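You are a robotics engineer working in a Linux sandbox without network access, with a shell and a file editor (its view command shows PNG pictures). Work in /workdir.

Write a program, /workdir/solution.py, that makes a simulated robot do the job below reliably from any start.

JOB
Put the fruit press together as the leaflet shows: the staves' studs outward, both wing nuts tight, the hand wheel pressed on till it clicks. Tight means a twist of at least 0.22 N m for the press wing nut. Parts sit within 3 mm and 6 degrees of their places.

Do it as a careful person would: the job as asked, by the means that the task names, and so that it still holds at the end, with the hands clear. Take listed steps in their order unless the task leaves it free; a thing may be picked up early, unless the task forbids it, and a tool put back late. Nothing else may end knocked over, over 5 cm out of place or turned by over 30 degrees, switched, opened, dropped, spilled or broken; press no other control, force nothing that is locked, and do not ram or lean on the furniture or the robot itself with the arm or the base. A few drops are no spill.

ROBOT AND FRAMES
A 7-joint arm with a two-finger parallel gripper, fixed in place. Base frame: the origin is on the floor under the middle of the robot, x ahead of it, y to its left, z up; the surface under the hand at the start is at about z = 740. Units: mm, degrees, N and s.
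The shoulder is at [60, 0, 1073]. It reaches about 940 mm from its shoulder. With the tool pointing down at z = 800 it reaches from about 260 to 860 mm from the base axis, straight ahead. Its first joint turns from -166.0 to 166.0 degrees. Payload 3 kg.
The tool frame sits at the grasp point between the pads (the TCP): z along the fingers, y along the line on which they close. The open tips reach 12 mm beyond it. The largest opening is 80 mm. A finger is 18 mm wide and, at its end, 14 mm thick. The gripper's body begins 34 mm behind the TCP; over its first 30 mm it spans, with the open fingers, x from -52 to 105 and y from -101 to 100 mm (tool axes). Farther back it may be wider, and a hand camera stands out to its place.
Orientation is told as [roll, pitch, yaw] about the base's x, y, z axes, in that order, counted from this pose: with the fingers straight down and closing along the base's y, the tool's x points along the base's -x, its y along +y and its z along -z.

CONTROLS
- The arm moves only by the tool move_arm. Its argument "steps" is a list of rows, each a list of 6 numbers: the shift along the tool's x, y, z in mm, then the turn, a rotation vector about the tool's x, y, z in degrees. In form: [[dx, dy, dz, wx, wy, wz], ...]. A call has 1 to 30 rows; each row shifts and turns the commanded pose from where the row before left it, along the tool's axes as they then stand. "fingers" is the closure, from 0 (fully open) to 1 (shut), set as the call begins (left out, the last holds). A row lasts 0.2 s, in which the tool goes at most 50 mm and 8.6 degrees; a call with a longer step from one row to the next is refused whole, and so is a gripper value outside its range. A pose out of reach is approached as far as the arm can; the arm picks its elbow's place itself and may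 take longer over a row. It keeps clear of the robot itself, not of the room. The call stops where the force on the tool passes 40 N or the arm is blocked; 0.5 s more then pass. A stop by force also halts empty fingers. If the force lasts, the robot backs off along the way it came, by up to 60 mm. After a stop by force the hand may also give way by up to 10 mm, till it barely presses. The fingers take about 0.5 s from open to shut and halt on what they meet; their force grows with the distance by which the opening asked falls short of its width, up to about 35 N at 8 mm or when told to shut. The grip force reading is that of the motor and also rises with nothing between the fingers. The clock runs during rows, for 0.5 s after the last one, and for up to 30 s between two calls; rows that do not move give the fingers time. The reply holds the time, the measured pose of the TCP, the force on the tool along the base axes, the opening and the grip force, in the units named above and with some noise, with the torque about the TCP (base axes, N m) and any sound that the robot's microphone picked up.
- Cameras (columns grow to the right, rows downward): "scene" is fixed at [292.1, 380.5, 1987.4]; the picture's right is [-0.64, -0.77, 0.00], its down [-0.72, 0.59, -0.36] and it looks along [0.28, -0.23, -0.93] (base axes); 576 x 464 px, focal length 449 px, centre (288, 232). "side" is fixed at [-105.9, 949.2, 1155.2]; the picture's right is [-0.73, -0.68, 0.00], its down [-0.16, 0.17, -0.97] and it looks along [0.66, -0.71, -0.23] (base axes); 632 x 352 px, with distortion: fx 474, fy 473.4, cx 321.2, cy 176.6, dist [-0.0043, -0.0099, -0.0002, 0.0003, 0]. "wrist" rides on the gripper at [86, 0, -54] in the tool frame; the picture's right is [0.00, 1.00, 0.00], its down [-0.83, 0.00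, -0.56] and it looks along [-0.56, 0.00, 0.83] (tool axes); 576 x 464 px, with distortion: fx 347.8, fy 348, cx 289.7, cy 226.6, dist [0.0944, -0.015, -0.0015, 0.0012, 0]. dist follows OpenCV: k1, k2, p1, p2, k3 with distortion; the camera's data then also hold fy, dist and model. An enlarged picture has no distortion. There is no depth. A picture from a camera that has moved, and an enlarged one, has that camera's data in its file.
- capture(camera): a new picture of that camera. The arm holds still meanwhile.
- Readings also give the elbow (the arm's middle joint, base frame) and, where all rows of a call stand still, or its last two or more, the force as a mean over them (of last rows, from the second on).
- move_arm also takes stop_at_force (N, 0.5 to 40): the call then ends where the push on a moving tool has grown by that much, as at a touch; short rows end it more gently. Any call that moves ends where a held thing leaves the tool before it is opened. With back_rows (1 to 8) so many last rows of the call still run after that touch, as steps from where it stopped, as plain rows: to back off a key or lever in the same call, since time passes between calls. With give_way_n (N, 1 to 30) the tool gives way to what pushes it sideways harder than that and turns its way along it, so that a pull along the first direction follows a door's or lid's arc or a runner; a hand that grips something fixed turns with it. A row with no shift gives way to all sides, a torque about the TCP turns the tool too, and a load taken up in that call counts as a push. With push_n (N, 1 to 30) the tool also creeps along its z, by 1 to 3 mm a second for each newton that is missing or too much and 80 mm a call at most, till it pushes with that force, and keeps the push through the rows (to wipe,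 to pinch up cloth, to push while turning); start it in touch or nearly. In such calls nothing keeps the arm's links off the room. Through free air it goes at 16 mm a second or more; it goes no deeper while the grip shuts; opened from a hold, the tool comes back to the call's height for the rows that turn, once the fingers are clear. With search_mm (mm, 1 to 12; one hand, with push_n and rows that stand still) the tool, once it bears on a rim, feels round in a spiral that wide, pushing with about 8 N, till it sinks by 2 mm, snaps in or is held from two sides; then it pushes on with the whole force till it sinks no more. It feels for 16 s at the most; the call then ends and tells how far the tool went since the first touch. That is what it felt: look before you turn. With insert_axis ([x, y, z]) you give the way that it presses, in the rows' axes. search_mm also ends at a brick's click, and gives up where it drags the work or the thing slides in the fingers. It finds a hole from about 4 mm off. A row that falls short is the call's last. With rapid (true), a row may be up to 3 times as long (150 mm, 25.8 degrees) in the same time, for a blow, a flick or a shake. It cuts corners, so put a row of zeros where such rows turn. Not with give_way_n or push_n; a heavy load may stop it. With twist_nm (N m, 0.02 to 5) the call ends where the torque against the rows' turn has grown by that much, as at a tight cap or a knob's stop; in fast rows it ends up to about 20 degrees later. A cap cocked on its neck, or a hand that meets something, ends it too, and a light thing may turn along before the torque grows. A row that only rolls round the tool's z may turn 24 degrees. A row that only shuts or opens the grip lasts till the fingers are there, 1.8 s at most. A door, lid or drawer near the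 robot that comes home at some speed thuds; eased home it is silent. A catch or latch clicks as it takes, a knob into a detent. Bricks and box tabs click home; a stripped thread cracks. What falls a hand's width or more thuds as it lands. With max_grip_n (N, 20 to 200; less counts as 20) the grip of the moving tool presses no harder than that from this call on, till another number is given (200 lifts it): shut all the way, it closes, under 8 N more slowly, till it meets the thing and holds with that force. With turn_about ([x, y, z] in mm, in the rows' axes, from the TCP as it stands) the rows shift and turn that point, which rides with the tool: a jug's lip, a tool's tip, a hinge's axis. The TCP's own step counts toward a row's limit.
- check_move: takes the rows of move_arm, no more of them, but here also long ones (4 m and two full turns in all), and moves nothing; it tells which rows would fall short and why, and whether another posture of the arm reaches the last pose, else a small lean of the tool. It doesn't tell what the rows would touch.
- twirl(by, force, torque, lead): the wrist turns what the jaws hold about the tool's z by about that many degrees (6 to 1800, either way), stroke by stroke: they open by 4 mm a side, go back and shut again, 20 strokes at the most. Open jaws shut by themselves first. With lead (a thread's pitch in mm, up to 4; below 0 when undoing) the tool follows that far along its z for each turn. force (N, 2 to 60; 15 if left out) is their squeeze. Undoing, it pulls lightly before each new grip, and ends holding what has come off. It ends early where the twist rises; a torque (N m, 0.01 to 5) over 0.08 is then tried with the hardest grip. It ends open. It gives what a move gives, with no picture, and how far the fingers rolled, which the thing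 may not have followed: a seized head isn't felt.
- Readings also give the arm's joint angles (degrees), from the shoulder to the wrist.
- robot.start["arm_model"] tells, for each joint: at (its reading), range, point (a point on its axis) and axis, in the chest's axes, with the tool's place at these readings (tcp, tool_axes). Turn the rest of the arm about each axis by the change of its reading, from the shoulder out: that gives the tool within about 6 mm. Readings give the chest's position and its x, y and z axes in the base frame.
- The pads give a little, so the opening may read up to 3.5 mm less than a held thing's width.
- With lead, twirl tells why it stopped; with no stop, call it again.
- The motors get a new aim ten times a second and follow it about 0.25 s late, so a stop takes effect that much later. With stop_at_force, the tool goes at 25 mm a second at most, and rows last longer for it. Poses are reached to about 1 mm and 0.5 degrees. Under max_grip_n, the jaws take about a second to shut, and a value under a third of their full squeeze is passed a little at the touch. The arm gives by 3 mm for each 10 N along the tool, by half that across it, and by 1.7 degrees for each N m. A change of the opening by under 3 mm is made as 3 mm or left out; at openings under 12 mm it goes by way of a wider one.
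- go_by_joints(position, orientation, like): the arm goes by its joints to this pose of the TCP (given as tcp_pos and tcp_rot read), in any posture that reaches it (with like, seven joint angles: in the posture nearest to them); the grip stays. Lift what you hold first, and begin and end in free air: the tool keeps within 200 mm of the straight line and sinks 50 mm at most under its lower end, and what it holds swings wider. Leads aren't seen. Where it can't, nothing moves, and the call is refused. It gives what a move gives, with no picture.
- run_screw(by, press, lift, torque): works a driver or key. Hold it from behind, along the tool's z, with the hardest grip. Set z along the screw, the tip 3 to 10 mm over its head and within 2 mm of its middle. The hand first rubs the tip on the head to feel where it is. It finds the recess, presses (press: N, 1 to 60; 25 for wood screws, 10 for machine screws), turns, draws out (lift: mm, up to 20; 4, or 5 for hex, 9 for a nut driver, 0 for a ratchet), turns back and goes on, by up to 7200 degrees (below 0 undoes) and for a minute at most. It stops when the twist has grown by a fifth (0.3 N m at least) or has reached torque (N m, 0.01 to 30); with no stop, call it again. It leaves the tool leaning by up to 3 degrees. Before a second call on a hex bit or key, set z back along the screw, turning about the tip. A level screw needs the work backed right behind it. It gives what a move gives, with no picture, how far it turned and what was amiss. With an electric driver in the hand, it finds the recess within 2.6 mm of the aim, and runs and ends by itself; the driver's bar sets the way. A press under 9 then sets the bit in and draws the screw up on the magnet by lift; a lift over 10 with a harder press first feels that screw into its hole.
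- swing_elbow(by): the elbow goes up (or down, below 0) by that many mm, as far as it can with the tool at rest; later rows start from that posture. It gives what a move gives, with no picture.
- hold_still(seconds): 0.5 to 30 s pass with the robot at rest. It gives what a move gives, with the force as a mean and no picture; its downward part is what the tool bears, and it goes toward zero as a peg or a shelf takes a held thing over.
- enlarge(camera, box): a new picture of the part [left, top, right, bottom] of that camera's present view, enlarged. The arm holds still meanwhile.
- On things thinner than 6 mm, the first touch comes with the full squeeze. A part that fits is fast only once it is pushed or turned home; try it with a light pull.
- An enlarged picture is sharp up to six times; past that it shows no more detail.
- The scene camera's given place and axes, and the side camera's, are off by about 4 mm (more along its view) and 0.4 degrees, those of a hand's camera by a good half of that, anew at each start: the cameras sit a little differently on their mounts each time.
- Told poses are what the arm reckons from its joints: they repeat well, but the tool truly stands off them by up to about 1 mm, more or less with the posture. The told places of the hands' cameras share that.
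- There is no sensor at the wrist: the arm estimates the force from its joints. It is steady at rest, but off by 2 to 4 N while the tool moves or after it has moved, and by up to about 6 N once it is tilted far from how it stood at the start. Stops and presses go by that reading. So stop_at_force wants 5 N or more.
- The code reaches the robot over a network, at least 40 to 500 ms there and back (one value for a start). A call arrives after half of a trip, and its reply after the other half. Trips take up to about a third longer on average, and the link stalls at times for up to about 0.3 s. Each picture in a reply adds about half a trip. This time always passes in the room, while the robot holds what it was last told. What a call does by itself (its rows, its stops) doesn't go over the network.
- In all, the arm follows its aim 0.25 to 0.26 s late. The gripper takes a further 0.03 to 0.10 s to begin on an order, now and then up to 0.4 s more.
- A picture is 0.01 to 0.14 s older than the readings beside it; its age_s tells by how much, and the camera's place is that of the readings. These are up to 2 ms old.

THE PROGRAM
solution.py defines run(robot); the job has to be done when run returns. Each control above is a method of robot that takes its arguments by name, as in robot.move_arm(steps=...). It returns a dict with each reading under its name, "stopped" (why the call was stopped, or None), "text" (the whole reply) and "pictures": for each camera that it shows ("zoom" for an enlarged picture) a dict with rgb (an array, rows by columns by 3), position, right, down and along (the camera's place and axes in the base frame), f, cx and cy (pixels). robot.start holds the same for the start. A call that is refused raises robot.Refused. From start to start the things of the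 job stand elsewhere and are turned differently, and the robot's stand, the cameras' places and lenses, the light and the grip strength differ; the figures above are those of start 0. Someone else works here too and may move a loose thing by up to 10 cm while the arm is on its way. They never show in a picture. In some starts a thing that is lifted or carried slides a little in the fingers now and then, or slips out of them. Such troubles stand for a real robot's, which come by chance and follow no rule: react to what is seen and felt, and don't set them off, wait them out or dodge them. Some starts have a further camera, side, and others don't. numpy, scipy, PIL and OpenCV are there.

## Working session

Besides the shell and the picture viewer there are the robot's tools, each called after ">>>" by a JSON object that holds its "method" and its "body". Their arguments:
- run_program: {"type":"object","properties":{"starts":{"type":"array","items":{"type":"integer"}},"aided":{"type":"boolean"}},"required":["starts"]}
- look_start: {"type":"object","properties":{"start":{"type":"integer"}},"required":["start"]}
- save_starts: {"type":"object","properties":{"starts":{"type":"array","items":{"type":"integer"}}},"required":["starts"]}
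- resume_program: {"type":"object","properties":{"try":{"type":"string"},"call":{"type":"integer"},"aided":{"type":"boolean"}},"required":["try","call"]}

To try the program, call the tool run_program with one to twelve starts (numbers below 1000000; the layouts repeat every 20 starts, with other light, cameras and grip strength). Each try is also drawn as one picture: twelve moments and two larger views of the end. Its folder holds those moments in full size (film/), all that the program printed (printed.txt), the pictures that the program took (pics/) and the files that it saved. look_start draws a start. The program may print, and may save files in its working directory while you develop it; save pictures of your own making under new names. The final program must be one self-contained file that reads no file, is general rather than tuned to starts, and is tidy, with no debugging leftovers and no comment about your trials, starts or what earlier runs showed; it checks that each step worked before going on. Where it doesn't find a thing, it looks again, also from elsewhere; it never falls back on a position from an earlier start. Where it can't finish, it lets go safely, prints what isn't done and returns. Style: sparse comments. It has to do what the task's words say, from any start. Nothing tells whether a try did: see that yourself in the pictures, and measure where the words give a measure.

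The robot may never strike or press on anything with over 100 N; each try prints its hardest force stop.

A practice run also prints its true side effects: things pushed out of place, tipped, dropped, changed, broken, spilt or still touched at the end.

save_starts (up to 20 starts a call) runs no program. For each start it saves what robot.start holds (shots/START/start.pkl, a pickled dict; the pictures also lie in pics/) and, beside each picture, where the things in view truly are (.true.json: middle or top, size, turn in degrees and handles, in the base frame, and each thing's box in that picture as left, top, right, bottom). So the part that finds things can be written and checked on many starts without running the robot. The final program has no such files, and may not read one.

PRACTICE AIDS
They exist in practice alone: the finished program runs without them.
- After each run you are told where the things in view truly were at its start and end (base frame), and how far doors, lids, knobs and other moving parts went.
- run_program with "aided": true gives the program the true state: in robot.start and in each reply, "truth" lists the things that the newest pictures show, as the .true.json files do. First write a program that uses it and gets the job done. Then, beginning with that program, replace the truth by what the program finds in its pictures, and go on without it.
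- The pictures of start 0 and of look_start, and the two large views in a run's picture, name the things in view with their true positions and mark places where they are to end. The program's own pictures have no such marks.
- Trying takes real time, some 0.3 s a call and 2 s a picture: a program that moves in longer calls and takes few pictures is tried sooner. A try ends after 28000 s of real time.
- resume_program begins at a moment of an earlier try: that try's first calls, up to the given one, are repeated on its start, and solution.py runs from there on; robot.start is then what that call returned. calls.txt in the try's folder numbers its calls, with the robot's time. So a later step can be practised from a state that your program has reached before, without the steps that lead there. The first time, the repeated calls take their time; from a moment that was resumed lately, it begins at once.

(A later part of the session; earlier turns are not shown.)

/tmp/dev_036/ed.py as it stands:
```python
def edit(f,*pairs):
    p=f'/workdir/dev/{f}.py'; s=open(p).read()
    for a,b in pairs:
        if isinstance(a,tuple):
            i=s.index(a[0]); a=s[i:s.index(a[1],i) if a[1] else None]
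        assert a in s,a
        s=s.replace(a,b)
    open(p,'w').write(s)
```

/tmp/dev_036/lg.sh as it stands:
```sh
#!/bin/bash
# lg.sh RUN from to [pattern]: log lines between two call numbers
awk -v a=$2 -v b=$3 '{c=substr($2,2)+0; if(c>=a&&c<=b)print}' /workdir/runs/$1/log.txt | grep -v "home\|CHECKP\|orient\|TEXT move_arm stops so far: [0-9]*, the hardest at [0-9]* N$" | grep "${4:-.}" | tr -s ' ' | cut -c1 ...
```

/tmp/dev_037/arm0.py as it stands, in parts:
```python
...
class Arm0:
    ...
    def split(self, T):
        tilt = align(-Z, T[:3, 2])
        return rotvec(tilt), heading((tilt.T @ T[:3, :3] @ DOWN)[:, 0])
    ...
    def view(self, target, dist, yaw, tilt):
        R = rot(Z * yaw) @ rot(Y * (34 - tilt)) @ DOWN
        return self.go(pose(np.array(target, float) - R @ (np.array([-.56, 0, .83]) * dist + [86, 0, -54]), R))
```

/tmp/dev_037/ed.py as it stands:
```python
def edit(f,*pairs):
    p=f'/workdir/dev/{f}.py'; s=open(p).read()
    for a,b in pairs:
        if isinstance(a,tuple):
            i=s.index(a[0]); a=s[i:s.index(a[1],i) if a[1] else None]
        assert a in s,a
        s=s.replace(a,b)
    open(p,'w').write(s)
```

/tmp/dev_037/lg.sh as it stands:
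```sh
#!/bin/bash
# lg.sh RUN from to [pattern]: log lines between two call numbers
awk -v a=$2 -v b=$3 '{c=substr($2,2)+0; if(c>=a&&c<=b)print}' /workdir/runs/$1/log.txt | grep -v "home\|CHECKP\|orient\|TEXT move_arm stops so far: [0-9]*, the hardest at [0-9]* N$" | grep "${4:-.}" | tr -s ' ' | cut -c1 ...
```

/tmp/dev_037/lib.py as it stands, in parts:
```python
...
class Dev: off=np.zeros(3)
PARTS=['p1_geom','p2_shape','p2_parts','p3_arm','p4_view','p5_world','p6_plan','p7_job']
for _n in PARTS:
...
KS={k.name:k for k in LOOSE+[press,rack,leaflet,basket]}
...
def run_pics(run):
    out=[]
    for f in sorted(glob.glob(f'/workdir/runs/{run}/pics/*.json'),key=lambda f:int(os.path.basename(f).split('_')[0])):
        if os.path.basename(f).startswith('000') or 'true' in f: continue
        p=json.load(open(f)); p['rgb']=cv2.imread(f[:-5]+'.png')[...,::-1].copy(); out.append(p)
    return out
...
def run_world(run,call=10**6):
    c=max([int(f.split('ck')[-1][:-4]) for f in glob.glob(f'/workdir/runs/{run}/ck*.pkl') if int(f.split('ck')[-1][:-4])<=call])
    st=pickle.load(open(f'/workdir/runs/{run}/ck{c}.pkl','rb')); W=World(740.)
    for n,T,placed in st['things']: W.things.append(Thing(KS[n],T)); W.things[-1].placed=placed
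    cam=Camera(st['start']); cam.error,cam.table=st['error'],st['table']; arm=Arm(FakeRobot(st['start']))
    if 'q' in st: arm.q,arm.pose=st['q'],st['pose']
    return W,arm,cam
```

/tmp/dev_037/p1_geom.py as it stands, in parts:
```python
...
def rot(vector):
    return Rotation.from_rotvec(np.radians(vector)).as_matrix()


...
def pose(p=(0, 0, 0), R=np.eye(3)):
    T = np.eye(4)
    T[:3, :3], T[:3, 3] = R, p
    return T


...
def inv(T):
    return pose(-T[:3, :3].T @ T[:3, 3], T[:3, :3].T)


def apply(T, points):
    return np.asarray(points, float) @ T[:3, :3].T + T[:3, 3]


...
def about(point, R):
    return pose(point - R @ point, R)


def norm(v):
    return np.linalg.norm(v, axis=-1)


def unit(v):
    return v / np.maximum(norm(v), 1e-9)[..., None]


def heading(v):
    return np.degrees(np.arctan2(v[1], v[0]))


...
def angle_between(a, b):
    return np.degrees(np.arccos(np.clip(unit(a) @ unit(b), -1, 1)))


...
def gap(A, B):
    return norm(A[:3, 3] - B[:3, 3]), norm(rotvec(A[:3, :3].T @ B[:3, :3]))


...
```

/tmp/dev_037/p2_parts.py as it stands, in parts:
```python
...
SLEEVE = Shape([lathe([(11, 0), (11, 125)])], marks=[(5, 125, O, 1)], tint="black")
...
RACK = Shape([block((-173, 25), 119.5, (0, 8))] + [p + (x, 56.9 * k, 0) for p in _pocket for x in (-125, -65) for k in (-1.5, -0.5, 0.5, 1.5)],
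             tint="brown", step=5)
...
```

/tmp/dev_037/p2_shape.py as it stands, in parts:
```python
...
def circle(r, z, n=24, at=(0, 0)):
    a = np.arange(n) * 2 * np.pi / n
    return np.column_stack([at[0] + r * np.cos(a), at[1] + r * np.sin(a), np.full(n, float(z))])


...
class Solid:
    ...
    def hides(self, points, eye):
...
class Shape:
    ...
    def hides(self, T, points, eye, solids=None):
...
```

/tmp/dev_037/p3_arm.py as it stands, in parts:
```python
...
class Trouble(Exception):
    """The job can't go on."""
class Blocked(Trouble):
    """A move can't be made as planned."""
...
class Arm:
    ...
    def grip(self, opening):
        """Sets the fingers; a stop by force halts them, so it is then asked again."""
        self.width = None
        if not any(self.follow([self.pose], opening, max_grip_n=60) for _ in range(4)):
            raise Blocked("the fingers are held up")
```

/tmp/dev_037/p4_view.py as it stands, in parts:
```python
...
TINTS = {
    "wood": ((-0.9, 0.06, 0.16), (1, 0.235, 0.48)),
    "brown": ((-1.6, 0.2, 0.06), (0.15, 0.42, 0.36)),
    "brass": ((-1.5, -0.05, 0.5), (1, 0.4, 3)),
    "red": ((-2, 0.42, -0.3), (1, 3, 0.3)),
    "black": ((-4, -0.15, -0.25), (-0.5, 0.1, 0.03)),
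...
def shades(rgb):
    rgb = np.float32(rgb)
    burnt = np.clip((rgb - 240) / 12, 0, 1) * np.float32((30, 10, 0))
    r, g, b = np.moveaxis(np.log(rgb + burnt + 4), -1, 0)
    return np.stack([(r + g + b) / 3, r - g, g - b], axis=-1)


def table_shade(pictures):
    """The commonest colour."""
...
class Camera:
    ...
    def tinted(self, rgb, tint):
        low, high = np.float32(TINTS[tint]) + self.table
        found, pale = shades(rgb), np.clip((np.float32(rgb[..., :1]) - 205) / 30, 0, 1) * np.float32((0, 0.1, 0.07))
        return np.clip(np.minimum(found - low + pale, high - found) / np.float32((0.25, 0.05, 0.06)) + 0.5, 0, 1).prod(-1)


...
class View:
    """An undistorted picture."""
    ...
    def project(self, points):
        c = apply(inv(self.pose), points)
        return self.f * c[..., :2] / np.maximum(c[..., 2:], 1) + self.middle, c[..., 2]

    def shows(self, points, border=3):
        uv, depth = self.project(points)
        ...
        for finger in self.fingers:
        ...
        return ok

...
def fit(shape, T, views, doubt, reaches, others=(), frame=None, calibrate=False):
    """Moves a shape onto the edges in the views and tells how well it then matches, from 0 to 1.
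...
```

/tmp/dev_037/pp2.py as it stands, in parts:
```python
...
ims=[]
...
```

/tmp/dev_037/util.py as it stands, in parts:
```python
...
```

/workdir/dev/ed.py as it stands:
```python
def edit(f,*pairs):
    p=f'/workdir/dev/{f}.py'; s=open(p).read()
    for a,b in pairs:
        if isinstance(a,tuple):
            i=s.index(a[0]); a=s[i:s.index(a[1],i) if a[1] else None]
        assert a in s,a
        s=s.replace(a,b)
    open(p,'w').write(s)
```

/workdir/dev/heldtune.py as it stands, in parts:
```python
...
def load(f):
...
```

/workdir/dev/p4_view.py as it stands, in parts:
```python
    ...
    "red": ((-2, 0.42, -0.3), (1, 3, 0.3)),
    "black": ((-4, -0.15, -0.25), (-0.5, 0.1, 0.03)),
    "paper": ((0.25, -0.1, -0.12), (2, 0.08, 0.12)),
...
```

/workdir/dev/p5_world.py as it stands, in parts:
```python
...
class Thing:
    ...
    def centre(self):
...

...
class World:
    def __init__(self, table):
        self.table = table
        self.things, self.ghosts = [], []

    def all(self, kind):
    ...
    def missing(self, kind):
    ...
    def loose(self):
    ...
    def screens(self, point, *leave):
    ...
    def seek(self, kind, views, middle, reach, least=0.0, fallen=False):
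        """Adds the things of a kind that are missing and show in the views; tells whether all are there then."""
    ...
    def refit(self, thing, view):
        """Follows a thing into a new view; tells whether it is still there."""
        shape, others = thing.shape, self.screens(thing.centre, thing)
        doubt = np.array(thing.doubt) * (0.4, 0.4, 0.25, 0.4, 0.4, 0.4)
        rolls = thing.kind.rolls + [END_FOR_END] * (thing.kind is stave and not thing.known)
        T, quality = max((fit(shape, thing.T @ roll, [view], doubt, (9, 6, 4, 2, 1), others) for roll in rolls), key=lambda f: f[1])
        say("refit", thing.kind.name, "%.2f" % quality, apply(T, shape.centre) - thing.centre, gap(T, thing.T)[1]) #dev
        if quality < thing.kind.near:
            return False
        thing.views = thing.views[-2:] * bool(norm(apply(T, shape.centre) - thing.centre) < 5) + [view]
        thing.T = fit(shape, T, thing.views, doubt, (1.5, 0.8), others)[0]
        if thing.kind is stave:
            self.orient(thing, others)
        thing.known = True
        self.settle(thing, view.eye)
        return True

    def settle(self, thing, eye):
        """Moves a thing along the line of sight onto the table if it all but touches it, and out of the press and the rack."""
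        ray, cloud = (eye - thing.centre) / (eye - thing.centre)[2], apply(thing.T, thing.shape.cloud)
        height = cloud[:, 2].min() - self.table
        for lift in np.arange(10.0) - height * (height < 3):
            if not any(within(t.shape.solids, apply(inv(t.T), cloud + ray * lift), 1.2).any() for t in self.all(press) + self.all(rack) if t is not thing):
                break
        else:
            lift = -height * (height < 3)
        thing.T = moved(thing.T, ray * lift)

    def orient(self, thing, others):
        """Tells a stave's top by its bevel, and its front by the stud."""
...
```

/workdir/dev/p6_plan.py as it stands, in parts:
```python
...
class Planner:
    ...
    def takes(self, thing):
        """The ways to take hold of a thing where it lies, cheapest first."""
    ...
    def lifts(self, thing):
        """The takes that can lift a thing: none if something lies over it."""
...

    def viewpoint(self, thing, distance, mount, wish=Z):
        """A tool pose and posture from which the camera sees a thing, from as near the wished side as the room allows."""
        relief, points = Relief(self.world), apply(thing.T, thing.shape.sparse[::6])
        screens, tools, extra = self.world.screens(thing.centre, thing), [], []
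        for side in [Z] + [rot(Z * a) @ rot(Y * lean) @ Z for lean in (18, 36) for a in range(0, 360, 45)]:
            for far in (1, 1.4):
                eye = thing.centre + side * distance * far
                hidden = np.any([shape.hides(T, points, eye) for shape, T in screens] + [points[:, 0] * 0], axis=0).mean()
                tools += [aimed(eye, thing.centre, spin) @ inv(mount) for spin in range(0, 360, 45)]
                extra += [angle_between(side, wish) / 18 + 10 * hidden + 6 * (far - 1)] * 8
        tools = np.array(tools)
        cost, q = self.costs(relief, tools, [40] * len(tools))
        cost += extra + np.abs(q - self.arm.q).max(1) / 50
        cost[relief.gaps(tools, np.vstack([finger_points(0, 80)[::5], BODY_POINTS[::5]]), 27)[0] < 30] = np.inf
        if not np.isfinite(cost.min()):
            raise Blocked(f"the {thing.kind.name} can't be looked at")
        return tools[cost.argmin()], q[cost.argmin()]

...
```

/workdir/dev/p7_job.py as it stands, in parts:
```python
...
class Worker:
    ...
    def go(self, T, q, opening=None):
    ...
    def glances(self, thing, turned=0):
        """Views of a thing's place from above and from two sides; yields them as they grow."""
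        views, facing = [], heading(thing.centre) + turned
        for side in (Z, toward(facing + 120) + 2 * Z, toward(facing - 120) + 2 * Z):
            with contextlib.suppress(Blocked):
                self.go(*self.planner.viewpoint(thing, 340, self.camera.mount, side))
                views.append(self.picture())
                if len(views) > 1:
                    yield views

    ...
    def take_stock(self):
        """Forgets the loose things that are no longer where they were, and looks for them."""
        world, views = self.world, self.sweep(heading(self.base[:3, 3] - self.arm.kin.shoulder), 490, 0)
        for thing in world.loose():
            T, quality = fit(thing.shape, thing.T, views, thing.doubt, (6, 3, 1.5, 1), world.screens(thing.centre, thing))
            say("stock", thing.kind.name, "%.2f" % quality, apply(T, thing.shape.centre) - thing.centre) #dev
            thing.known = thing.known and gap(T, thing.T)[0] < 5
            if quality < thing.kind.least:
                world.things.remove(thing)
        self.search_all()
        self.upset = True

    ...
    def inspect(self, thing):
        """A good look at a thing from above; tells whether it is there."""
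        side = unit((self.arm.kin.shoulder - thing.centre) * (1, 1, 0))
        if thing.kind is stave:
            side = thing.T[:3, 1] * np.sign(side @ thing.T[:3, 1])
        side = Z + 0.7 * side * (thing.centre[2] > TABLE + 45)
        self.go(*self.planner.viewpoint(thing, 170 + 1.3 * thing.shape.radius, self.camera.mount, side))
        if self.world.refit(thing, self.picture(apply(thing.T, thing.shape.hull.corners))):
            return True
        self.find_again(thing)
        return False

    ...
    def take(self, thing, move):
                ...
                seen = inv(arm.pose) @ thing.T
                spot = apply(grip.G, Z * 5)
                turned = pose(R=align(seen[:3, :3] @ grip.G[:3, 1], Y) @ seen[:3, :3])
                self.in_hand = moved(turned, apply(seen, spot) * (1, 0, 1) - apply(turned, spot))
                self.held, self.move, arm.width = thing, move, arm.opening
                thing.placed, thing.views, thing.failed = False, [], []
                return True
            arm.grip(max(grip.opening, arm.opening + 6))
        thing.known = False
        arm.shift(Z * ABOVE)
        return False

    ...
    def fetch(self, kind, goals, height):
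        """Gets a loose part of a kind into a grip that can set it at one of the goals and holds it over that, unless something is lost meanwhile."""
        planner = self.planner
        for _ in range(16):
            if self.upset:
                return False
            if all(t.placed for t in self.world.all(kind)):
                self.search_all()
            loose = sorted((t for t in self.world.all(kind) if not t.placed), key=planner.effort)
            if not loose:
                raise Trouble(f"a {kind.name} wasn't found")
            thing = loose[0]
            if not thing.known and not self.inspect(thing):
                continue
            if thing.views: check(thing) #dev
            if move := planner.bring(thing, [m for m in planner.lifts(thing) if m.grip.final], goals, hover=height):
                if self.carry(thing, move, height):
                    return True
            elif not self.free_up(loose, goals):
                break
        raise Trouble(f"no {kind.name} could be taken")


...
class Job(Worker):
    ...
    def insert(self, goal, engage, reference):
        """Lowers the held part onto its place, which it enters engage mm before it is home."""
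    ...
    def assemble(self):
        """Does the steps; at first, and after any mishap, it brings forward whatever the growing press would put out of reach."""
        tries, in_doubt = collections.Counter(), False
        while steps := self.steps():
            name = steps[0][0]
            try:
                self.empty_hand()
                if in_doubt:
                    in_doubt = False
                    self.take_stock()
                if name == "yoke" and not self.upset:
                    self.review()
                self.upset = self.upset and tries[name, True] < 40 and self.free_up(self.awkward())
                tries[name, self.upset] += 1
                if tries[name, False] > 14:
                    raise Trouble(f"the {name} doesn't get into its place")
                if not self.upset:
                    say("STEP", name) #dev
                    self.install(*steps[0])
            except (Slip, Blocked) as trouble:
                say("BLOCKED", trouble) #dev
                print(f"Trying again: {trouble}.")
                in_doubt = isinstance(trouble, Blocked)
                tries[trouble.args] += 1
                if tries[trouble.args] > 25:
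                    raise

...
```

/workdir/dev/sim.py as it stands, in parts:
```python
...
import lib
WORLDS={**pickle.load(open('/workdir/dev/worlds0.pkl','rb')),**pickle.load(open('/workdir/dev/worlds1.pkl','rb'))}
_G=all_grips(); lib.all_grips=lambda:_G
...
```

```bash
cd /workdir && grep -n "passed its limit\|MET\|BLOCKED" runs/041_start21/log.txt | cut -c1-200; N=40 W=150 dev/lg.sh 041_start21 22 440 "DRAG\|LOST\|FOUND\|dragged\|MOVE yoke\|MOVE sle\|refit sleeve"; cat > /tmp/t.py <<'E'
exec(open('/workdir/dev/lib.py').read())
W,arm,cam=run_world('041_start21'); P=Planner(W,arm)
for t in W.things:
    if not t.placed: print(t.kind.name,t.centre,t.T[:3,2],round(heading(t.T[:,0])))
s=[t for t in W.all(sleeve) if not t.placed][0]; L=P.lifts(s); print(len(P.takes(s)),len(L),sum(m.grip.final for m in L))
E
python3 /tmp/t.py;  python3 dev/pp2.py 0.55 041_start21:128,129,130,131,134,135,136,137
```

```text
72:466 c157 p48    TEXT move_arm stopped in row 2: the force on the tool passed its limit at 40 N (the readings are from after the stop); the commanded pose is now the measured one
82 c30 p14 refit sleeve 0.24 [ 1.1 -1. 0.1] 0.86
82 c30 p14 LOST sleeve [714.4 235.7 809.9]
86 c34 p16 FOUND sleeve 0.61 False [715.6 234.9 807.8] [ 0. -0. 1.]
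96 c36 p17 refit sleeve 0.30 [0.5 0.5 0.5] 0.48
96 c36 p17 LOST sleeve [715.6 234.9 807.8]
100 c40 p19 FOUND sleeve 0.60 False [715.6 234.7 807.7] [-0. -0. 1.]
110 c42 p20 refit sleeve 0.24 [0.4 0.5 0.5] 0.55
110 c42 p20 LOST sleeve [715.6 234.7 807.7]
117 c48 p23 FOUND sleeve 0.56 True [714.8 248.1 810.2] [-0. 0.2 -1. ]
142 c50 p24 refit sleeve 0.09 [ 1. -1.7 -0.2] 1.70
142 c50 p24 LOST sleeve [714.8 248.1 810.2]
148 c56 p27 FOUND sleeve 0.49 True [714.7 248.1 811.7] [-0. 0.2 -1. ]
177 c58 p28 refit sleeve 0.09 [ 0.1 -0.4 -0.1] 0.52
177 c58 p28 LOST sleeve [714.7 248.1 811.7]
182 c62 p30 FOUND sleeve 0.55 False [714.7 234.2 810.2] [ 0. -0. 1.]
192 c64 p31 refit sleeve 0.25 [ 0.2 -0. 0. ] 0.43
192 c64 p31 LOST sleeve [714.7 234.2 810.2]
197 c70 p34 FOUND sleeve 0.47 True [730.7 247.8 813.1] [ 0.3 0.2 -0.9]
220 c72 p35 refit sleeve 0.40 [ 0.1 0.3 -0.1] 0.24
220 c72 p35 DRAG stave [807.3 70.2 745.9] 1.6 to [827.3 70.2 745.9] 0.00 [-0.1 0.2 -1. ] y0.00 False
247 c78 p35 dragged [19.1 0.7 -1.8] [-0.7 2.6 5.5]
253 c81 p36 DRAG stave [816.6 72.7 747. ] 0.8 to [837.8 93.9 747. ] 0.00 [-0.1 0.2 -1. ] y0.00 False
280 c87 p36 dragged [21.6 21.4 0. ] [-2.6 0.7 10.3]
308 c104 p39 DRAG stave [689.4 165.4 755.6] 17.5 to [714.4 208.7 755.6] 0.00 [ 0.5 -0. -0.9] y0.00 False
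337 c112 p39 dragged [24.4 42.4 -3.6] [-1.1 -2.9 3.7]
346 c117 p40 LOST stave [713.8 207.8 751.9]
350 c121 p42 FOUND stave 0.74 False [695.6 182.3 762.9] [0.6 0.8 0. ]
356 c123 p43 DRAG stave [696.4 180.9 758.7] 21.0 to [717.6 202.2 758.7] 0.00 [ 0.7 -0. -0.8] y0.00 False
385 c129 p43 dragged [21.4 20.5 -0.9] [-1.2 -0.8 9.2]
392 c133 p44 DRAG stave [719. 196. 755.7] 22.5 to [709. 213.3 755.7] 10.00 [ 0.7 -0. -0.8] y0.00 False
418 c139 p44 dragged [-5.5 10.4 -0.1] [ 1.2 -1.8 3.5]
426 c144 p45 LOST stave [710. 212.1 755.8]
429 c148 p47 FOUND stave 0.52 False [717.4 196.3 760.5] [0.7 0.7 0.1]
434 c150 p48 DRAG stave [718.4 197. 754.1] 24.8 to [737.7 202.2 754.1] 0.00 [ 0.2 0.1 -1. ] y0.21 False
466 c157 p48 dragged [1.6 0.7 0.7] [-1.2 -0.6 1.8]
472 c161 p49 DRAG stave [718.6 192.8 755.6] 25.5 to [753.2 172.8 755.6] -20.00 [-0.4 0.4 -0.8] y0.40 False
504 c167 p49 dragged [ 41.6 -33. -1.4] [-0.3 1.4 1.8]
510 c171 p50 LOST stave [753.2 172.7 754.3]
514 c175 p52 FOUND stave 0.70 False [720. 192.2 768.2] [ 0.7 0.7 -0. ]
522 c177 p53 DRAG stave [716.2 191.1 754. ] 26.0 to [735.5 185.9 754. ] 0.00 [ 0.3 -0.2 -0.9] y0.34 False
press [677.47   0.02 844.17] [ 0. -0.  1.] 0
leaflet [ 988.96 -362.06  871.5 ] [0. 0. 1.] -2
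basket [1014.94  438.6   809.  ] [0. 0. 1.] -2
rack [640.94 284.8  754.91] [ 0.01 -0.    1.  ] 0
yoke [ 390.66 -582.43  789.3 ] [0. 0. 1.] -45
hand wheel [ 685.72 -433.8   755.15] [ 0. -0.  1.] 9
wing nut [ 393.5  -149.9   748.95] [-0.22  0.97 -0.07] -167
wing nut [ 483.58 -407.93  748.99] [-0.9   0.43 -0.01] -115
sleeve [730.74 248.09 812.95] [ 0.26  0.21 -0.94] 135
0 0 0
```

View /tmp/a.png

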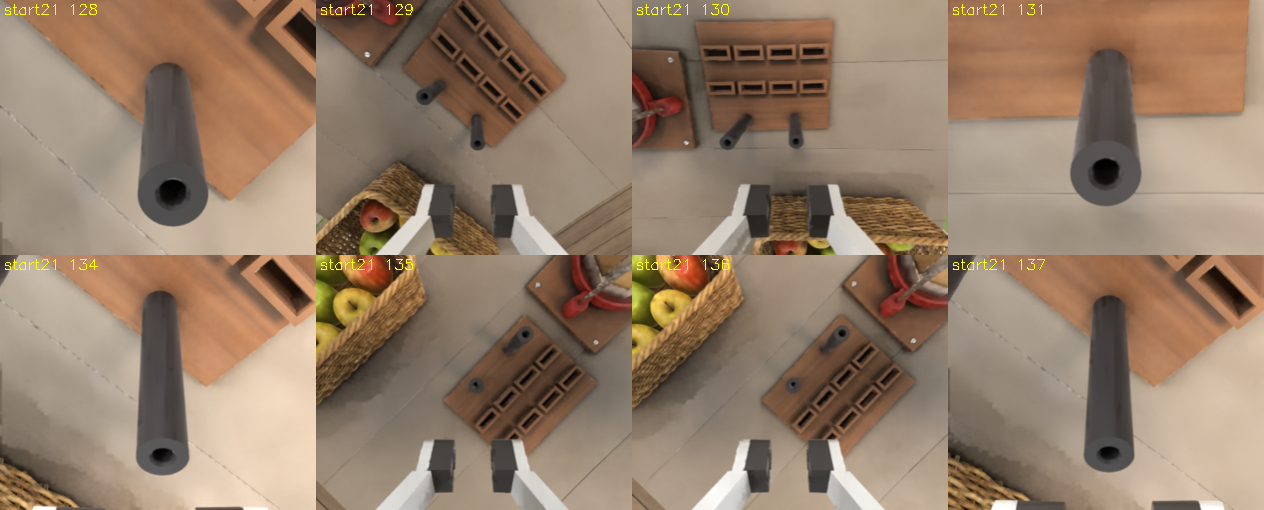

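```bash
cd /workdir && cat > /tmp/t.py <<'E'
exec(open('/workdir/dev/lib.py').read())
W,arm,cam=run_world('041_start21'); P=run_pics('041_start21'); print(cam.table,np.exp(cam.table[0]))
for i,(u,v) in ((128,(168,120)),(131,(157,110)),(134,(160,120)),(137,(160,120))):
    im=P[i-1]['rgb']; k=im.shape[1]/316
    row=im[int(v*k),int((u-40)*k):int((u+40)*k):int(8*k)]; print(i,'table here',table_shade([im])); print(row.T); print((shades(row)-cam.table).T)
E
python3 /tmp/t.py | head -34
```

```text
[4.98 0.1  0.12] 144.96059
128 table here [5.08 0.08 0.11]
[[151 135 139  90  88  81  85  80  89 153 163]
 [142 126 118  83  82  74  77  72  79 108 112]
 [129 116 104  80  80  72  76  69  76  81  79]]
[[-0.   -0.11 -0.16 -0.5  -0.51 -0.6  -0.55 -0.63 -0.53 -0.24 -0.21]
 [-0.04 -0.03  0.06 -0.02 -0.03 -0.01 -0.01  0.    0.01  0.24  0.27]
 [-0.03 -0.04  0.   -0.09 -0.1  -0.09 -0.11 -0.08 -0.08  0.16  0.21]]
131 table here [5.11 0.09 0.11]
[[181 184 132  94  81  85  83  79  86 139 177]
 [130 132 113  86  72  76  76  70  77 118 128]
 [ 94  96 103  83  68  73  73  66  71 106  93]]
[[-0.08 -0.06 -0.19 -0.46 -0.63 -0.57 -0.58 -0.65 -0.57 -0.15 -0.09]
 [ 0.22  0.22  0.05 -0.01  0.01  0.01 -0.02  0.02  0.01  0.06  0.22]
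 [ 0.19  0.19 -0.03 -0.09 -0.07 -0.08 -0.08 -0.06 -0.04 -0.02  0.19]]
134 table here [5.32 0.1  0.12]
[[188 195 199  91  78  77  74  71 101 171 197]
 [174 180 184  85  74  72  68  65  92 153 140]
 [157 162 165  83  73  71  67  62  88 132 102]]
[[ 0.2   0.23  0.25 -0.47 -0.61 -0.63 -0.68 -0.73 -0.4   0.07  0.  ]
 [-0.02 -0.02 -0.02 -0.03 -0.05 -0.04 -0.02 -0.02 -0.01  0.01  0.23]
 [-0.02 -0.02 -0.01 -0.1  -0.11 -0.11 -0.11 -0.08 -0.08  0.02  0.19]]
137 table here [5.21 0.1  0.13]
[[165 172 177  80  70  66  65  61 110 153 178]
 [153 159 163  75  65  62  60  55  97 135 127]
 [137 143 146  72  65  61  59  53  87 117  92]]
[[ 0.07  0.11  0.13 -0.6  -0.72 -0.77 -0.8  -0.88 -0.36 -0.05 -0.1 ]
 [-0.03 -0.02 -0.02 -0.04 -0.03 -0.04 -0.02 -0.    0.02  0.02  0.23]
 [-0.01 -0.02 -0.01 -0.08 -0.12 -0.1  -0.1  -0.09 -0.02  0.02  0.19]]
```

```bash
cd /workdir && cat > dev/tintstat.py <<'E'
exec(open('/workdir/dev/lib.py').read())
WORLDS={**pickle.load(open('/workdir/dev/worlds0.pkl','rb')),**pickle.load(open('/workdir/dev/worlds1.pkl','rb'))}
rows=collections.defaultdict(list)
def first_pics(run,n):
    out=[]
    for f in sorted(glob.glob(f'/workdir/runs/{run}/pics/*.json'),key=lambda f:int(os.path.basename(f).split('_')[0])):
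        if os.path.basename(f).startswith('000') or 'true' in f: continue
        p=json.load(open(f)); p['rgb']=cv2.imread(f[:-5]+'.png')[...,::-1].copy(); out.append(p)
        if len(out)==n: return out
runs=[os.path.basename(r) for p in sys.argv[1:] for r in sorted(glob.glob(f'/workdir/runs/{p}_*')) if glob.glob(r+'/ck*')]
PTS={'sleeve':circle(11,60,12),'hand wheel':circle(40,7.5,24),'stave':np.array([(x,y,z) for x in(-10,10) for y in (-4.5,4.5) for z in (20,50,85)]),'rack':np.array([(x,y,8) for x in (-160,-25) for y in (-100,0,100)]),'yoke':np.array([(x,0,42) for x in(-90,-60,60,90)]),'wing nut':np.array([(x,y,15) for x in (-16,16) for y in (-2.5,2.5)])}
for run in runs:
    n=int(run.split('start')[1])%20; W,arm,cam=run_world(run); V=[View(cam,80,p) for p in first_pics(run,8)]
    things=[Thing(KS[k],T) for k,T in WORLDS[n][1]]; S=collections.defaultdict(list)
    for t in things:
        if t.kind.name in PTS:
            for v in V:
                pts=apply(t.T,PTS[t.kind.name]); ok=v.shows(pts)&~t.shape.hides(t.T,pts+unit(v.eye-pts)*1.5,v.eye)
                if t.kind is sleeve: ok&=(unit(pts-t.centre)*unit(v.eye-pts)).sum(1)>0.3
                for o in things:
                    if o is not t and norm(o.centre-t.centre)<300: ok&=~o.shape.hides(o.T,pts,v.eye)
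                u,w=v.project(pts[ok])[0].round().astype(int).T; S[t.kind.name]+=list(v.rgb[w,u])
    line='%s tab%4.0f'%(run[-2:],np.exp(cam.table[0]))
    for k in PTS:
        if S[k]:
            rgb=np.array(S[k]); m=np.median(shades(rgb)-cam.table,axis=0); rows[k].append(m); line+=' |%s%4.0f%4.0f%4.0f t%3.0f'%(k[:2],*(100*m),100*np.median(cam.tinted(rgb,KS[k].shape.tint)))
    print(line.replace('  ',' '))
for k,r in rows.items(): print(k,np.min(r,0),np.max(r,0),TINTS[KS[k].shape.tint])
E
OMP_NUM_THREADS=1 python3 dev/tintstat.py 032 036 041
```

```text
Traceback (most recent call last):
  File "/workdir/dev/tintstat.py", line 13, in <module>
    n=int(run.split('start')[1])%20; W,arm,cam=run_world(run); V=[View(cam,80,p) for p in first_pics(run,8)]
                                                                                          ~~~~~~~~~~^^^^^^^
TypeError: 'NoneType' object is not iterable
```

```bash
cd /workdir && for r in 032_start0 036_start11 037_start5 041_start20; do ls runs/$r/pics | wc -l; done; OMP_NUM_THREADS=1 python3 dev/tintstat.py 036 037 041
```

```text
0
236
590
236
11 tab 160 |sl-110 -1 -11 t100 |ha -84 -7 -14 t100 |st  3 14 26 t100 |ra -52 24 21 t100 |yo -49 76 -7 t100 |wi -23 15 73 t100
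12 tab 144 |sl-120  2 -9 t100 |ha-103 -4 -9 t100 |st 24 12 26 t100 |ra -41 27 24 t100 |yo -50 93  2 t100 |wi -39 20 77 t100
13 tab 144 |sl-118  2 -10 t100 |ha -81 -5 -11 t100 |st  8 14 28 t100 |ra -54 27 22 t100 |yo -40 67 -4 t100 |wi -3 14 68 t100
14 tab 143 |sl-120  2 -7 t100 |ha -79 -3 -9 t100 |st 12 14 28 t100 |ra -47 26 22 t100 |yo -30 70 -3 t100 |wi -5 19 74 t100
15 tab 181 |sl-124  1 -12 t100 |ha -96 -5 -13 t100 |st 15 11 26 t100 |ra -50 27 20 t100 |yo -51 81 -7 t100 |wi -18 15 66 t100
16 tab 153 |sl-128  4 -4 t100 |ha -89 -4 -8 t100 |st 11 15 29 t100 |ra -46 28 25 t100 |yo -45 78 -0 t100 |wi -8 20 73 t100
17 tab 156 |sl-115 -2 -8 t100 |ha -83 -6 -11 t100 |st 16 15 27 t100 |ra -46 25 21 t100 |yo -44 64 -5 t100 |wi -13 19 71 t100
18 tab 165 |sl-135  5 -5 t100 |ha -74 -3 -9 t100 |st 15 18 29 t100 |ra -46 28 25 t100 |yo -33 69 -0 t100 |wi 11 18 66 t100
19 tab 136 |sl-127  0 -10 t100 |ha-106 -7 -15 t100 |st  7 14 27 t100 |ra -56 28 23 t100 |yo -46 86 -5 t100 |wi -28 13 63 t100
10 tab 117 |sl-117  2 -6 t100 |ha-124 -6 -13 t100 |st 23 14 28 t100 |ra -47 29 27 t100 |yo -54 95 -0 t100 |wi -16 20 79 t100
11 tab 160 |sl-114 -1 -11 t100 |ha -83 -7 -13 t100 |st  2 14 25 t100 |ra -54 26 20 t100 |yo -49 75 -5 t100 |wi -26 17 73 t100
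16 tab 153 |sl-130  5 -4 t100 |ha -88 -3 -8 t100 |st 11 15 29 t100 |ra -46 28 24 t100 |yo -45 78  0 t100 |wi -10 19 73 t100
t3 tab 160 |sl-122  2 -6 t100 |ha -83 -3 -9 t100 |st 16 17 28 t100 |ra -45 28 24 t100 |yo -33 74 -1 t100 |wi -16 18 72 t100
t5 tab 133 |sl-132  2 -3 t100 |ha-105 -4 -7 t100 |st 12 15 30 t100 |ra -43 27 22 t100 |yo -63 95  2 t100 |wi -48 21 78 t100
t7 tab 142 |sl-132  4 -4 t100 |ha -99 -2 -8 t100 |st  6 15 30 t100 |ra -56 27 24 t100 |yo -58 94  4 t100 |wi -34 20 77 t100
t9 tab 135 |sl-107  3 -6 t100 |ha -81 -2 -8 t100 |st 16 14 27 t100 |ra -50 27 23 t100 |yo -43 77  0 t100 |wi  2 18 72 t100
20 tab 128 |sl-126  3 -4 t100 |ha-114 -4 -11 t100 |st 12 15 29 t100 |ra -36 27 25 t100 |yo -62 95 -0 t100 |wi -39 19 69 t100
21 tab 145 |sl-112 -2 -8 t100 |ha -77 -6 -10 t100 |st  6 15 28 t100 |ra -50 26 20 t100 |yo -39 62 -5 t100 |wi -16 20 78 t100
22 tab 133 |sl-134  1 -3 t100 |ha-109 -4 -9 t100 |st 11 15 30 t100 |ra -45 27 24 t100 |yo -66 92  4 t100 |wi -37 21 75 t100
23 tab 159 |sl-106  1 -8 t100 |ha -89 -6 -12 t100 |st 15 12 24 t100 |ra -56 27 22 t100 |yo -54 73 -5 t100 |wi -6 15 66 t100
24 tab 128 |sl-121  2 -7 t100 |ha-101 -7 -13 t100 |st  3 14 29 t100 |ra -52 27 23 t100 |yo -51 84 -3 t100 |wi -33 17 77 t100
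25 tab 144 |sl-112 -2 -12 t100 |ha -92 -7 -14 t100 |st 11 15 28 t100 |ra -47 25 20 t100 |yo -49 78 -8 t100 |wi -29 16 66 t100
26 tab 139 |sl-136  4 -3 t100 |ha -88 -4 -10 t100 |st  9 14 29 t100 |ra -52 28 25 t100 |yo -44 73 -1 t100 |wi -21 19 80 t100
27 tab 169 |sl-104 -0 -10 t100 |ha -82 -5 -12 t100 |st  7 16 26 t100 |ra -57 26 20 t100 |yo -53 74 -3 t100 |wi -12 18 72 t100
28 tab 154 |sl-119 -1 -4 t100 |ha -76 -5 -10 t100 |st  4 15 29 t100 |ra -42 25 20 t100 |yo -51 72 -6 t100 |wi -18 14 66 t100
29 tab 151 |sl-108  2 -6 t100 |ha -82 -3 -9 t100 |st 16 15 27 t100 |ra -48 26 22 t100 |yo -45 75 -1 t100 |wi -2 17 69 t100
sleeve [-1.36 -0.02 -0.12] [-1.04  0.05 -0.03] ((-4, -0.15, -0.25), (-0.5, 0.1, 0.03))
hand wheel [-1.24 -0.07 -0.15] [-0.74 -0.02 -0.07] ((-4, -0.15, -0.25), (-0.5, 0.1, 0.03))
stave [0.02 0.11 0.24] [0.24 0.18 0.3 ] ((-0.9, 0.06, 0.16), (1, 0.235, 0.48))
rack [-0.57  0.24  0.2 ] [-0.36  0.29  0.27] ((-1.6, 0.2, 0.06), (0.15, 0.42, 0.36))
yoke [-0.66  0.62 -0.08] [-0.3   0.95  0.04] ((-2, 0.42, -0.3), (1, 3, 0.3))
wing nut [-0.48  0.13  0.63] [0.11 0.21 0.8 ] ((-1.5, -0.05, 0.5), (1, 0.4, 3))ls: cannot access 'runs/032_start0/pics': No such file or directory
```

```bash
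cd /workdir && cp -r dev /tmp/dev_041 && cat > /tmp/t.py <<'E'
exec(open('/workdir/dev/lib.py').read())
W,arm,cam=run_world('041_start21'); P=run_pics('041_start21')
rk=W.all(rack)[0]
for hi in (-0.5,-0.35,-0.25,-0.15):
    TINTS['black']=((-4,-.15,-.25),(hi,.1,.03)); out=[]
    for i,c in ((14,(715,235)),(17,(715,235)),(20,(715,235)),(24,(715,235)),(28,(715,235)),(31,(715,235)),(35,(715,235)),(128,(719,345)),(131,(719,345)),(134,(719,345)),(137,(719,345))):
        T,q=fit(SLEEVE,pose((*c,748)),[View(cam,80,P[i-1])],(4.8,4.8,1.5,1.6,1.6,4),(9,6,4,2,1)); out.append(q)
    for ids in ((15,16),(21,22,23),(25,26,27),(32,33,34)):
        V=[View(cam,80,P[i-1]) for i in ids]; w=World(740.); w.things=[t for t in W.things if t.kind in (press,rack,leaflet,basket)]+[Thing(sleeve,pose((715,335,748)))]
        w.seek(sleeve,V,np.array([715,235,800.]),200,0.4,fallen=True); t=w.things[-1]; out+=[t.q,norm(t.centre-(715,235,810))]
    print(hi,np.array(out))
print([np.round(View(cam,80,P[i-1]).eye) for i in (21,22,23,25,26,27,32,33,34)])
E
OMP_NUM_THREADS=1 python3 /tmp/t.py
```

```text
-0.5 [0.26 0.34 0.27 0.52 0.6  0.27 0.39 0.33 0.26 0.37 0.59 0.67 1.56 0.66 2.51 0.6  1.15 0.67 1.08]
-0.35 [0.48 0.53 0.47 0.69 0.71 0.49 0.56 0.58 0.45 0.67 0.76 0.67 1.56 0.69 2.15 0.64 1.32 0.7  0.94]
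-0.25 [0.59 0.63 0.58 0.75 0.73 0.58 0.63 0.73 0.59 0.78 0.76 0.67 1.56 0.69 2.15 0.64 1.32 0.7  0.94]
-0.15 [0.68 0.72 0.68 0.76 0.74 0.65 0.67 0.8  0.73 0.79 0.76 0.67 1.56 0.69 2.15 0.64 1.32 0.7  0.94]
[array([ 718.,  232., 1143.]), array([ 718.,  231., 1143.]), array([ 716.,  128., 1126.]), array([ 715.,  245., 1146.]), array([ 714.,  245., 1145.]), array([ 715.,  141., 1129.]), array([ 640.,  158., 1129.]), array([ 609.,  232., 1128.]), array([ 640.,  158., 1129.])]
```

```bash
cd /workdir && cat > /tmp/t.py <<'E'
import sys; arg=sys.argv[1]; sys.argv=['x']
exec(open('/workdir/dev/tintstat.py').read().split('runs=[')[0])
TINTS['black']={'a':((-4,-.15,-.25),(-.5,.1,.03)),'b':((-4,-.15,-.25),(-.2,.1,.01))}[arg]
out=[]
for run in ['041_start%d'%i for i in range(20,30)]+['036_start%d'%i for i in (11,12,13,15,18,19)]:
    n=int(run.split('start')[1])%20; W,arm,cam=run_world(run); V=[View(cam,80,p) for p in first_pics(run,8)]
    true=[Thing(KS[k],T) for k,T in WORLDS[n][1]]; row=[]
    for kind in (sleeve,wheel):
        w=World(740.); w.things=[t for t in true if t.kind in (press,rack,leaflet,basket)]; base=w.all(press)[0].T
        w.seek(kind,V,apply(base,X*-70),700); f=w.all(kind)
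        row+=[min(t.q for t in f),max(min(norm(t.centre-o.centre) for o in true if o.kind is kind) for t in f)]
        kind.count+=1; l=kind.least; kind.least=0.05; w.seek(kind,V,apply(base,X*-70),700); row+=[w.all(kind)[-1].q if not w.missing(kind) else 0]; kind.count-=1; kind.least=l
    out.append(row)
out=np.array(out); print(arg,'sleeve q,err,false; wheel q,err,false'); print(out.min(0),out.mean(0),out.max(0),sep='\n')
E
export OMP_NUM_THREADS=1; python3 /tmp/t.py a & python3 /tmp/t.py b; wait
```

```text
b sleeve q,err,false; wheel q,err,false
[0.56 1.13 0.17 0.54 0.58 0.  ]
[0.67 2.02 0.25 0.61 1.65 0.1 ]
[0.77 3.75 0.51 0.7  2.81 0.16]
a sleeve q,err,false; wheel q,err,false
[0.58 1.17 0.12 0.54 0.57 0.06]
[0.69 2.04 0.25 0.61 1.65 0.1 ]
[0.77 3.78 0.51 0.7  2.82 0.14]
```

```bash
cd /workdir && cat > /tmp/e.py <<'E'
import sys; sys.path.insert(0,'/workdir/dev')
from ed import edit
edit('p4_view',('(-0.5, 0.1, 0.03)),','(-0.2, 0.1, 0.01)),'))
edit('p5_world',
("        self.things, self.ghosts = [], []\n","        self.things, self.ghosts, self.poor_eyes = [], [], []\n"),
("""        shape, others = thing.shape, self.screens(thing.centre, thing)
        doubt = np.array""","""        self.follow_rack(view)
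        shape, others = thing.shape, self.screens(thing.centre, thing)
        doubt = np.array"""),
("""        if quality < thing.kind.near:
            return False
""","""        if quality < thing.kind.near:
            self.poor_eyes.append(view.eye)
            return False
"""),
("""            self.orient(thing, others)
        thing.known""","""            self.orient(thing, others)
        if thing.kind is sleeve and thing.T[2, 2] < -0.05:
            thing.T = thing.T @ about(SLEEVE.centre, rot(X * 180))
        thing.known"""),
("    def settle(self, thing, eye):",'''    def follow_rack(self, view):
        """Notes if the rack has been nudged, together with whatever is on it."""
        for holder in self.all(rack):
            others = self.screens(holder.centre, holder)
            stays = fit(RACK, holder.T, [view], (1, 1, 1, 0.05, 0.05, 0.3), (2, 1), others)[1]
            T, quality = fit(RACK, holder.T, [view], (6, 6, 0.1, 0.05, 0.05, 2), (12, 9, 6, 3, 1.5, 1), others) if stays < 0.5 else (None, 0)
            if quality: say("rack", "%.2f %.2f" % (stays, quality), apply(T, RACK.centre) - holder.centre, gap(T, holder.T)[1]) #dev
            if quality > max(0.35, stays + 0.15):
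                riders = [t for t in self.loose() if t.centre[2] > self.table + 11 and (np.abs(apply(inv(holder.T), t.centre) - RACK.centre)[:2] < (90, 110)).all()]
                shift = T @ inv(holder.T)
                for thing in [holder] + [t for t in riders if not t.known or t.kind is sleeve]:
                    thing.T = shift @ thing.T

    def settle(self, thing, eye):'''))
edit('p6_plan',
('def viewpoint(self, thing, distance, mount, wish=Z):\n        """A tool pose and posture from which the camera sees a thing, from as near the wished side as the room allows."""',
 'def viewpoint(self, thing, distance, mount, wish=Z, used=()):\n        """A tool pose and posture from which the camera sees a thing: as near the wished side as the room allows, and away from used places."""'),
("                extra += [angle_between(side, wish) / 18 + 10 * hidden + 6 * (far - 1)] * 8",
 "                extra += [angle_between(side, wish) / 18 + 10 * hidden + 6 * (far - 1) + 5 * sum(angle_between(side, e - thing.centre) < 12 for e in used)] * 8"))
edit('p7_job',
("self.go(*self.planner.viewpoint(thing, 340, self.camera.mount, side))","self.go(*self.planner.viewpoint(thing, 340, self.camera.mount, side, [view.eye for view in views]))"),
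("        self.go(*self.planner.viewpoint(thing, 170 + 1.3 * thing.shape.radius, self.camera.mount, side))",
 "        self.go(*self.planner.viewpoint(thing, 170 + 1.3 * thing.shape.radius, self.camera.mount, side, self.world.poor_eyes[-3:]))"),
("            thing.known = thing.known and gap(T, thing.T)[0] < 5\n","            thing.known = False\n"),
("        for thing in world.loose():\n            T, quality = fit(thing.shape, thing.T, views, thing.doubt, (6, 3, 1.5, 1), world.screens(thing.centre, thing))",
 "        for thing in world.loose():\n            T, quality = fit(thing.shape, thing.T, views, thing.kind.doubt, (6, 3, 1.5, 1), world.screens(thing.centre, thing))"),
('raise Trouble(f"no {kind.name} could be taken")','raise Blocked(f"no {kind.name} could be taken")'),
('raise Trouble(f"a {kind.name} wasn\'t found")','raise Blocked(f"a {kind.name} wasn\'t found")'),
("                if tries[trouble.args] > 25:","                if tries[trouble.args] > (6 if in_doubt else 40):"))
E
python3 /tmp/e.py; cat > /tmp/t.py <<'E'
exec(open('/workdir/dev/lib.py').read())
def say(*x): LOG.append(x)
for run in sys.argv[1:]:
    W,arm,cam=run_world(run); P=run_pics(run); L=open(f'/workdir/runs/{run}/log.txt').read().split('\n'); T0=W.all(rack)[0].T; n=0; t0=time.time()
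    ids=[(int(l.split()[1][1:]),int(l.split()[2][1:])) for l in L if ' refit ' in l]; first=min(int(f.split('ck')[-1][:-4]) for f in glob.glob(f'/workdir/runs/{run}/ck*.pkl')); T=T0; out=[]
    for c,p in ids:
        W,_,_=run_world(run,max(c,first)); r=W.all(rack)[0]; r.T=T; LOG=[]; W.follow_rack(View(cam,80,P[p-1])); n+=bool(LOG)
        if r.T is not T: out.append('p%d %s %s'%(p,LOG[0][1],np.round(apply(r.T,RACK.centre)-apply(T0,RACK.centre))[:2])+' %.0f'%(heading(r.T[:,0])-heading(T0[:,0]))); T=r.T
    print(run,len(ids),n,'%.0fs'%(time.time()-t0),out)
E
export OMP_NUM_THREADS=1; python3 /tmp/t.py 041_start2{0,1,2,3,4} & python3 /tmp/t.py 041_start2{5,6,7,8,9}; wait
```

```text
041_start25 62 15 2s ['p35 0.13 0.37 [-1. -1.] -0']
041_start26 67 9 2s []
041_start27 64 15 3s []
041_start28 64 11 2s ['p53 0.17 0.36 [ 4. -1.] -0', 'p74 0.01 0.46 [-1. -1.] 0']
041_start29 72 17 3s []
041_start20 54 8 2s ['p49 0.03 0.50 [-2. -0.] -0', 'p70 0.45 0.72 [0. 0.] 0']
041_start21 64 27 3s ['p40 0.04 0.35 [2. 3.] 1', 'p49 0.28 0.52 [4. 8.] 1']
041_start22 65 18 2s ['p32 0.07 0.40 [-2. -1.] 0', 'p106 0.03 0.62 [ 0. -0.] 0']
041_start23 52 11 2s ['p31 0.29 0.51 [-3. -1.] -0', 'p36 0.15 0.42 [-2.  0.] -0', 'p86 0.42 0.61 [-0. -1.] -0']
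041_start24 78 15 3s []
```

```bash
cd /workdir && sed -i 's/if quality > max(0.35, stays + 0.15):/if quality > max(0.4, stays + 0.15):/' dev/p5_world.py && cat > dev/stat.py <<'E'
import sys,glob,re
for f in sorted(glob.glob(f'/workdir/runs/{sys.argv[1]}_*/log.txt')):
    L=open(f).read().split('\n'); c=lambda w:sum(w in l for l in L); lost=[]; slip=False; retry=[]; n=0; cur=''
    for i,l in enumerate(L):
        w=l.split()
        if ' SLIP ' in l: slip=True
        if ' LOST ' in l:
            if not slip: lost.append(w[4][:3]+w[1])
            slip=False
        if ' MOVE ' in l: n=0; cur=w[4]
        if ' target ' in l:
            n+=1
            if n>1: retry.append(cur[:3]+w[1])
    end=L[-2].split()
    print(f.split('/')[-2][4:],'t',end[0],'real %.0f'%float(end[4]),'moves',c(' MOVE '),'drag',c(' DRAG '),'slip',c(' SLIP '),'replan',c('replan'),'MET',c(' MET '),'refused',c('REFUSED'),'searched',c('searched'),'seated',c(' seated '),'centre',c(' centre '),'stock',c(' stock '),'LOST',*lost,'RETRY',*retry)
E
mv dev/stat.py dev/runstat.py; python3 dev/runstat.py 041
```

```text
start20 t 1486 real 3888 moves 31 drag 1 slip 0 replan 1 MET 0 refused 0 searched 0 seated 17 centre 3 stock 0 LOST RETRY
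start21 t 1419 real 3813 moves 23 drag 12 slip 0 replan 0 MET 0 refused 0 searched 0 seated 11 centre 1 stock 0 LOST slec30 slec36 slec42 slec50 slec58 slec64 stac117 stac144 stac171 stac203 stac522 slec619 slec625 slec631 RETRY
start22 t 1394 real 3798 moves 36 drag 3 slip 4 replan 1 MET 0 refused 1 searched 0 seated 16 centre 2 stock 0 LOST stac54 stac457 RETRY
start23 t 1182 real 3382 moves 31 drag 0 slip 0 replan 1 MET 0 refused 1 searched 0 seated 16 centre 2 stock 0 LOST RETRY winc518 winc524 winc530 winc695
start24 t 1668 real 4260 moves 41 drag 8 slip 6 replan 1 MET 0 refused 0 searched 0 seated 16 centre 2 stock 0 LOST stac57 stac139 RETRY
start25 t 1388 real 3766 moves 34 drag 4 slip 0 replan 1 MET 0 refused 1 searched 0 seated 16 centre 2 stock 0 LOST stac111 stac167 RETRY
start26 t 1494 real 4016 moves 35 drag 6 slip 1 replan 2 MET 0 refused 0 searched 0 seated 16 centre 2 stock 0 LOST stac89 stac160 RETRY
start27 t 1536 real 3979 moves 37 drag 0 slip 4 replan 2 MET 0 refused 0 searched 2 seated 16 centre 2 stock 0 LOST rinc47 RETRY
start28 t 1432 real 3880 moves 35 drag 2 slip 2 replan 1 MET 0 refused 1 searched 0 seated 16 centre 2 stock 0 LOST yokc34 RETRY
start29 t 2100 real 5693 moves 37 drag 7 slip 3 replan 2 MET 0 refused 1 searched 6 seated 17 centre 2 stock 0 LOST stac87 stac370 stac475 RETRY stac333 stac342 stac350 stac359 yokc732 winc777 winc781 winc785
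```

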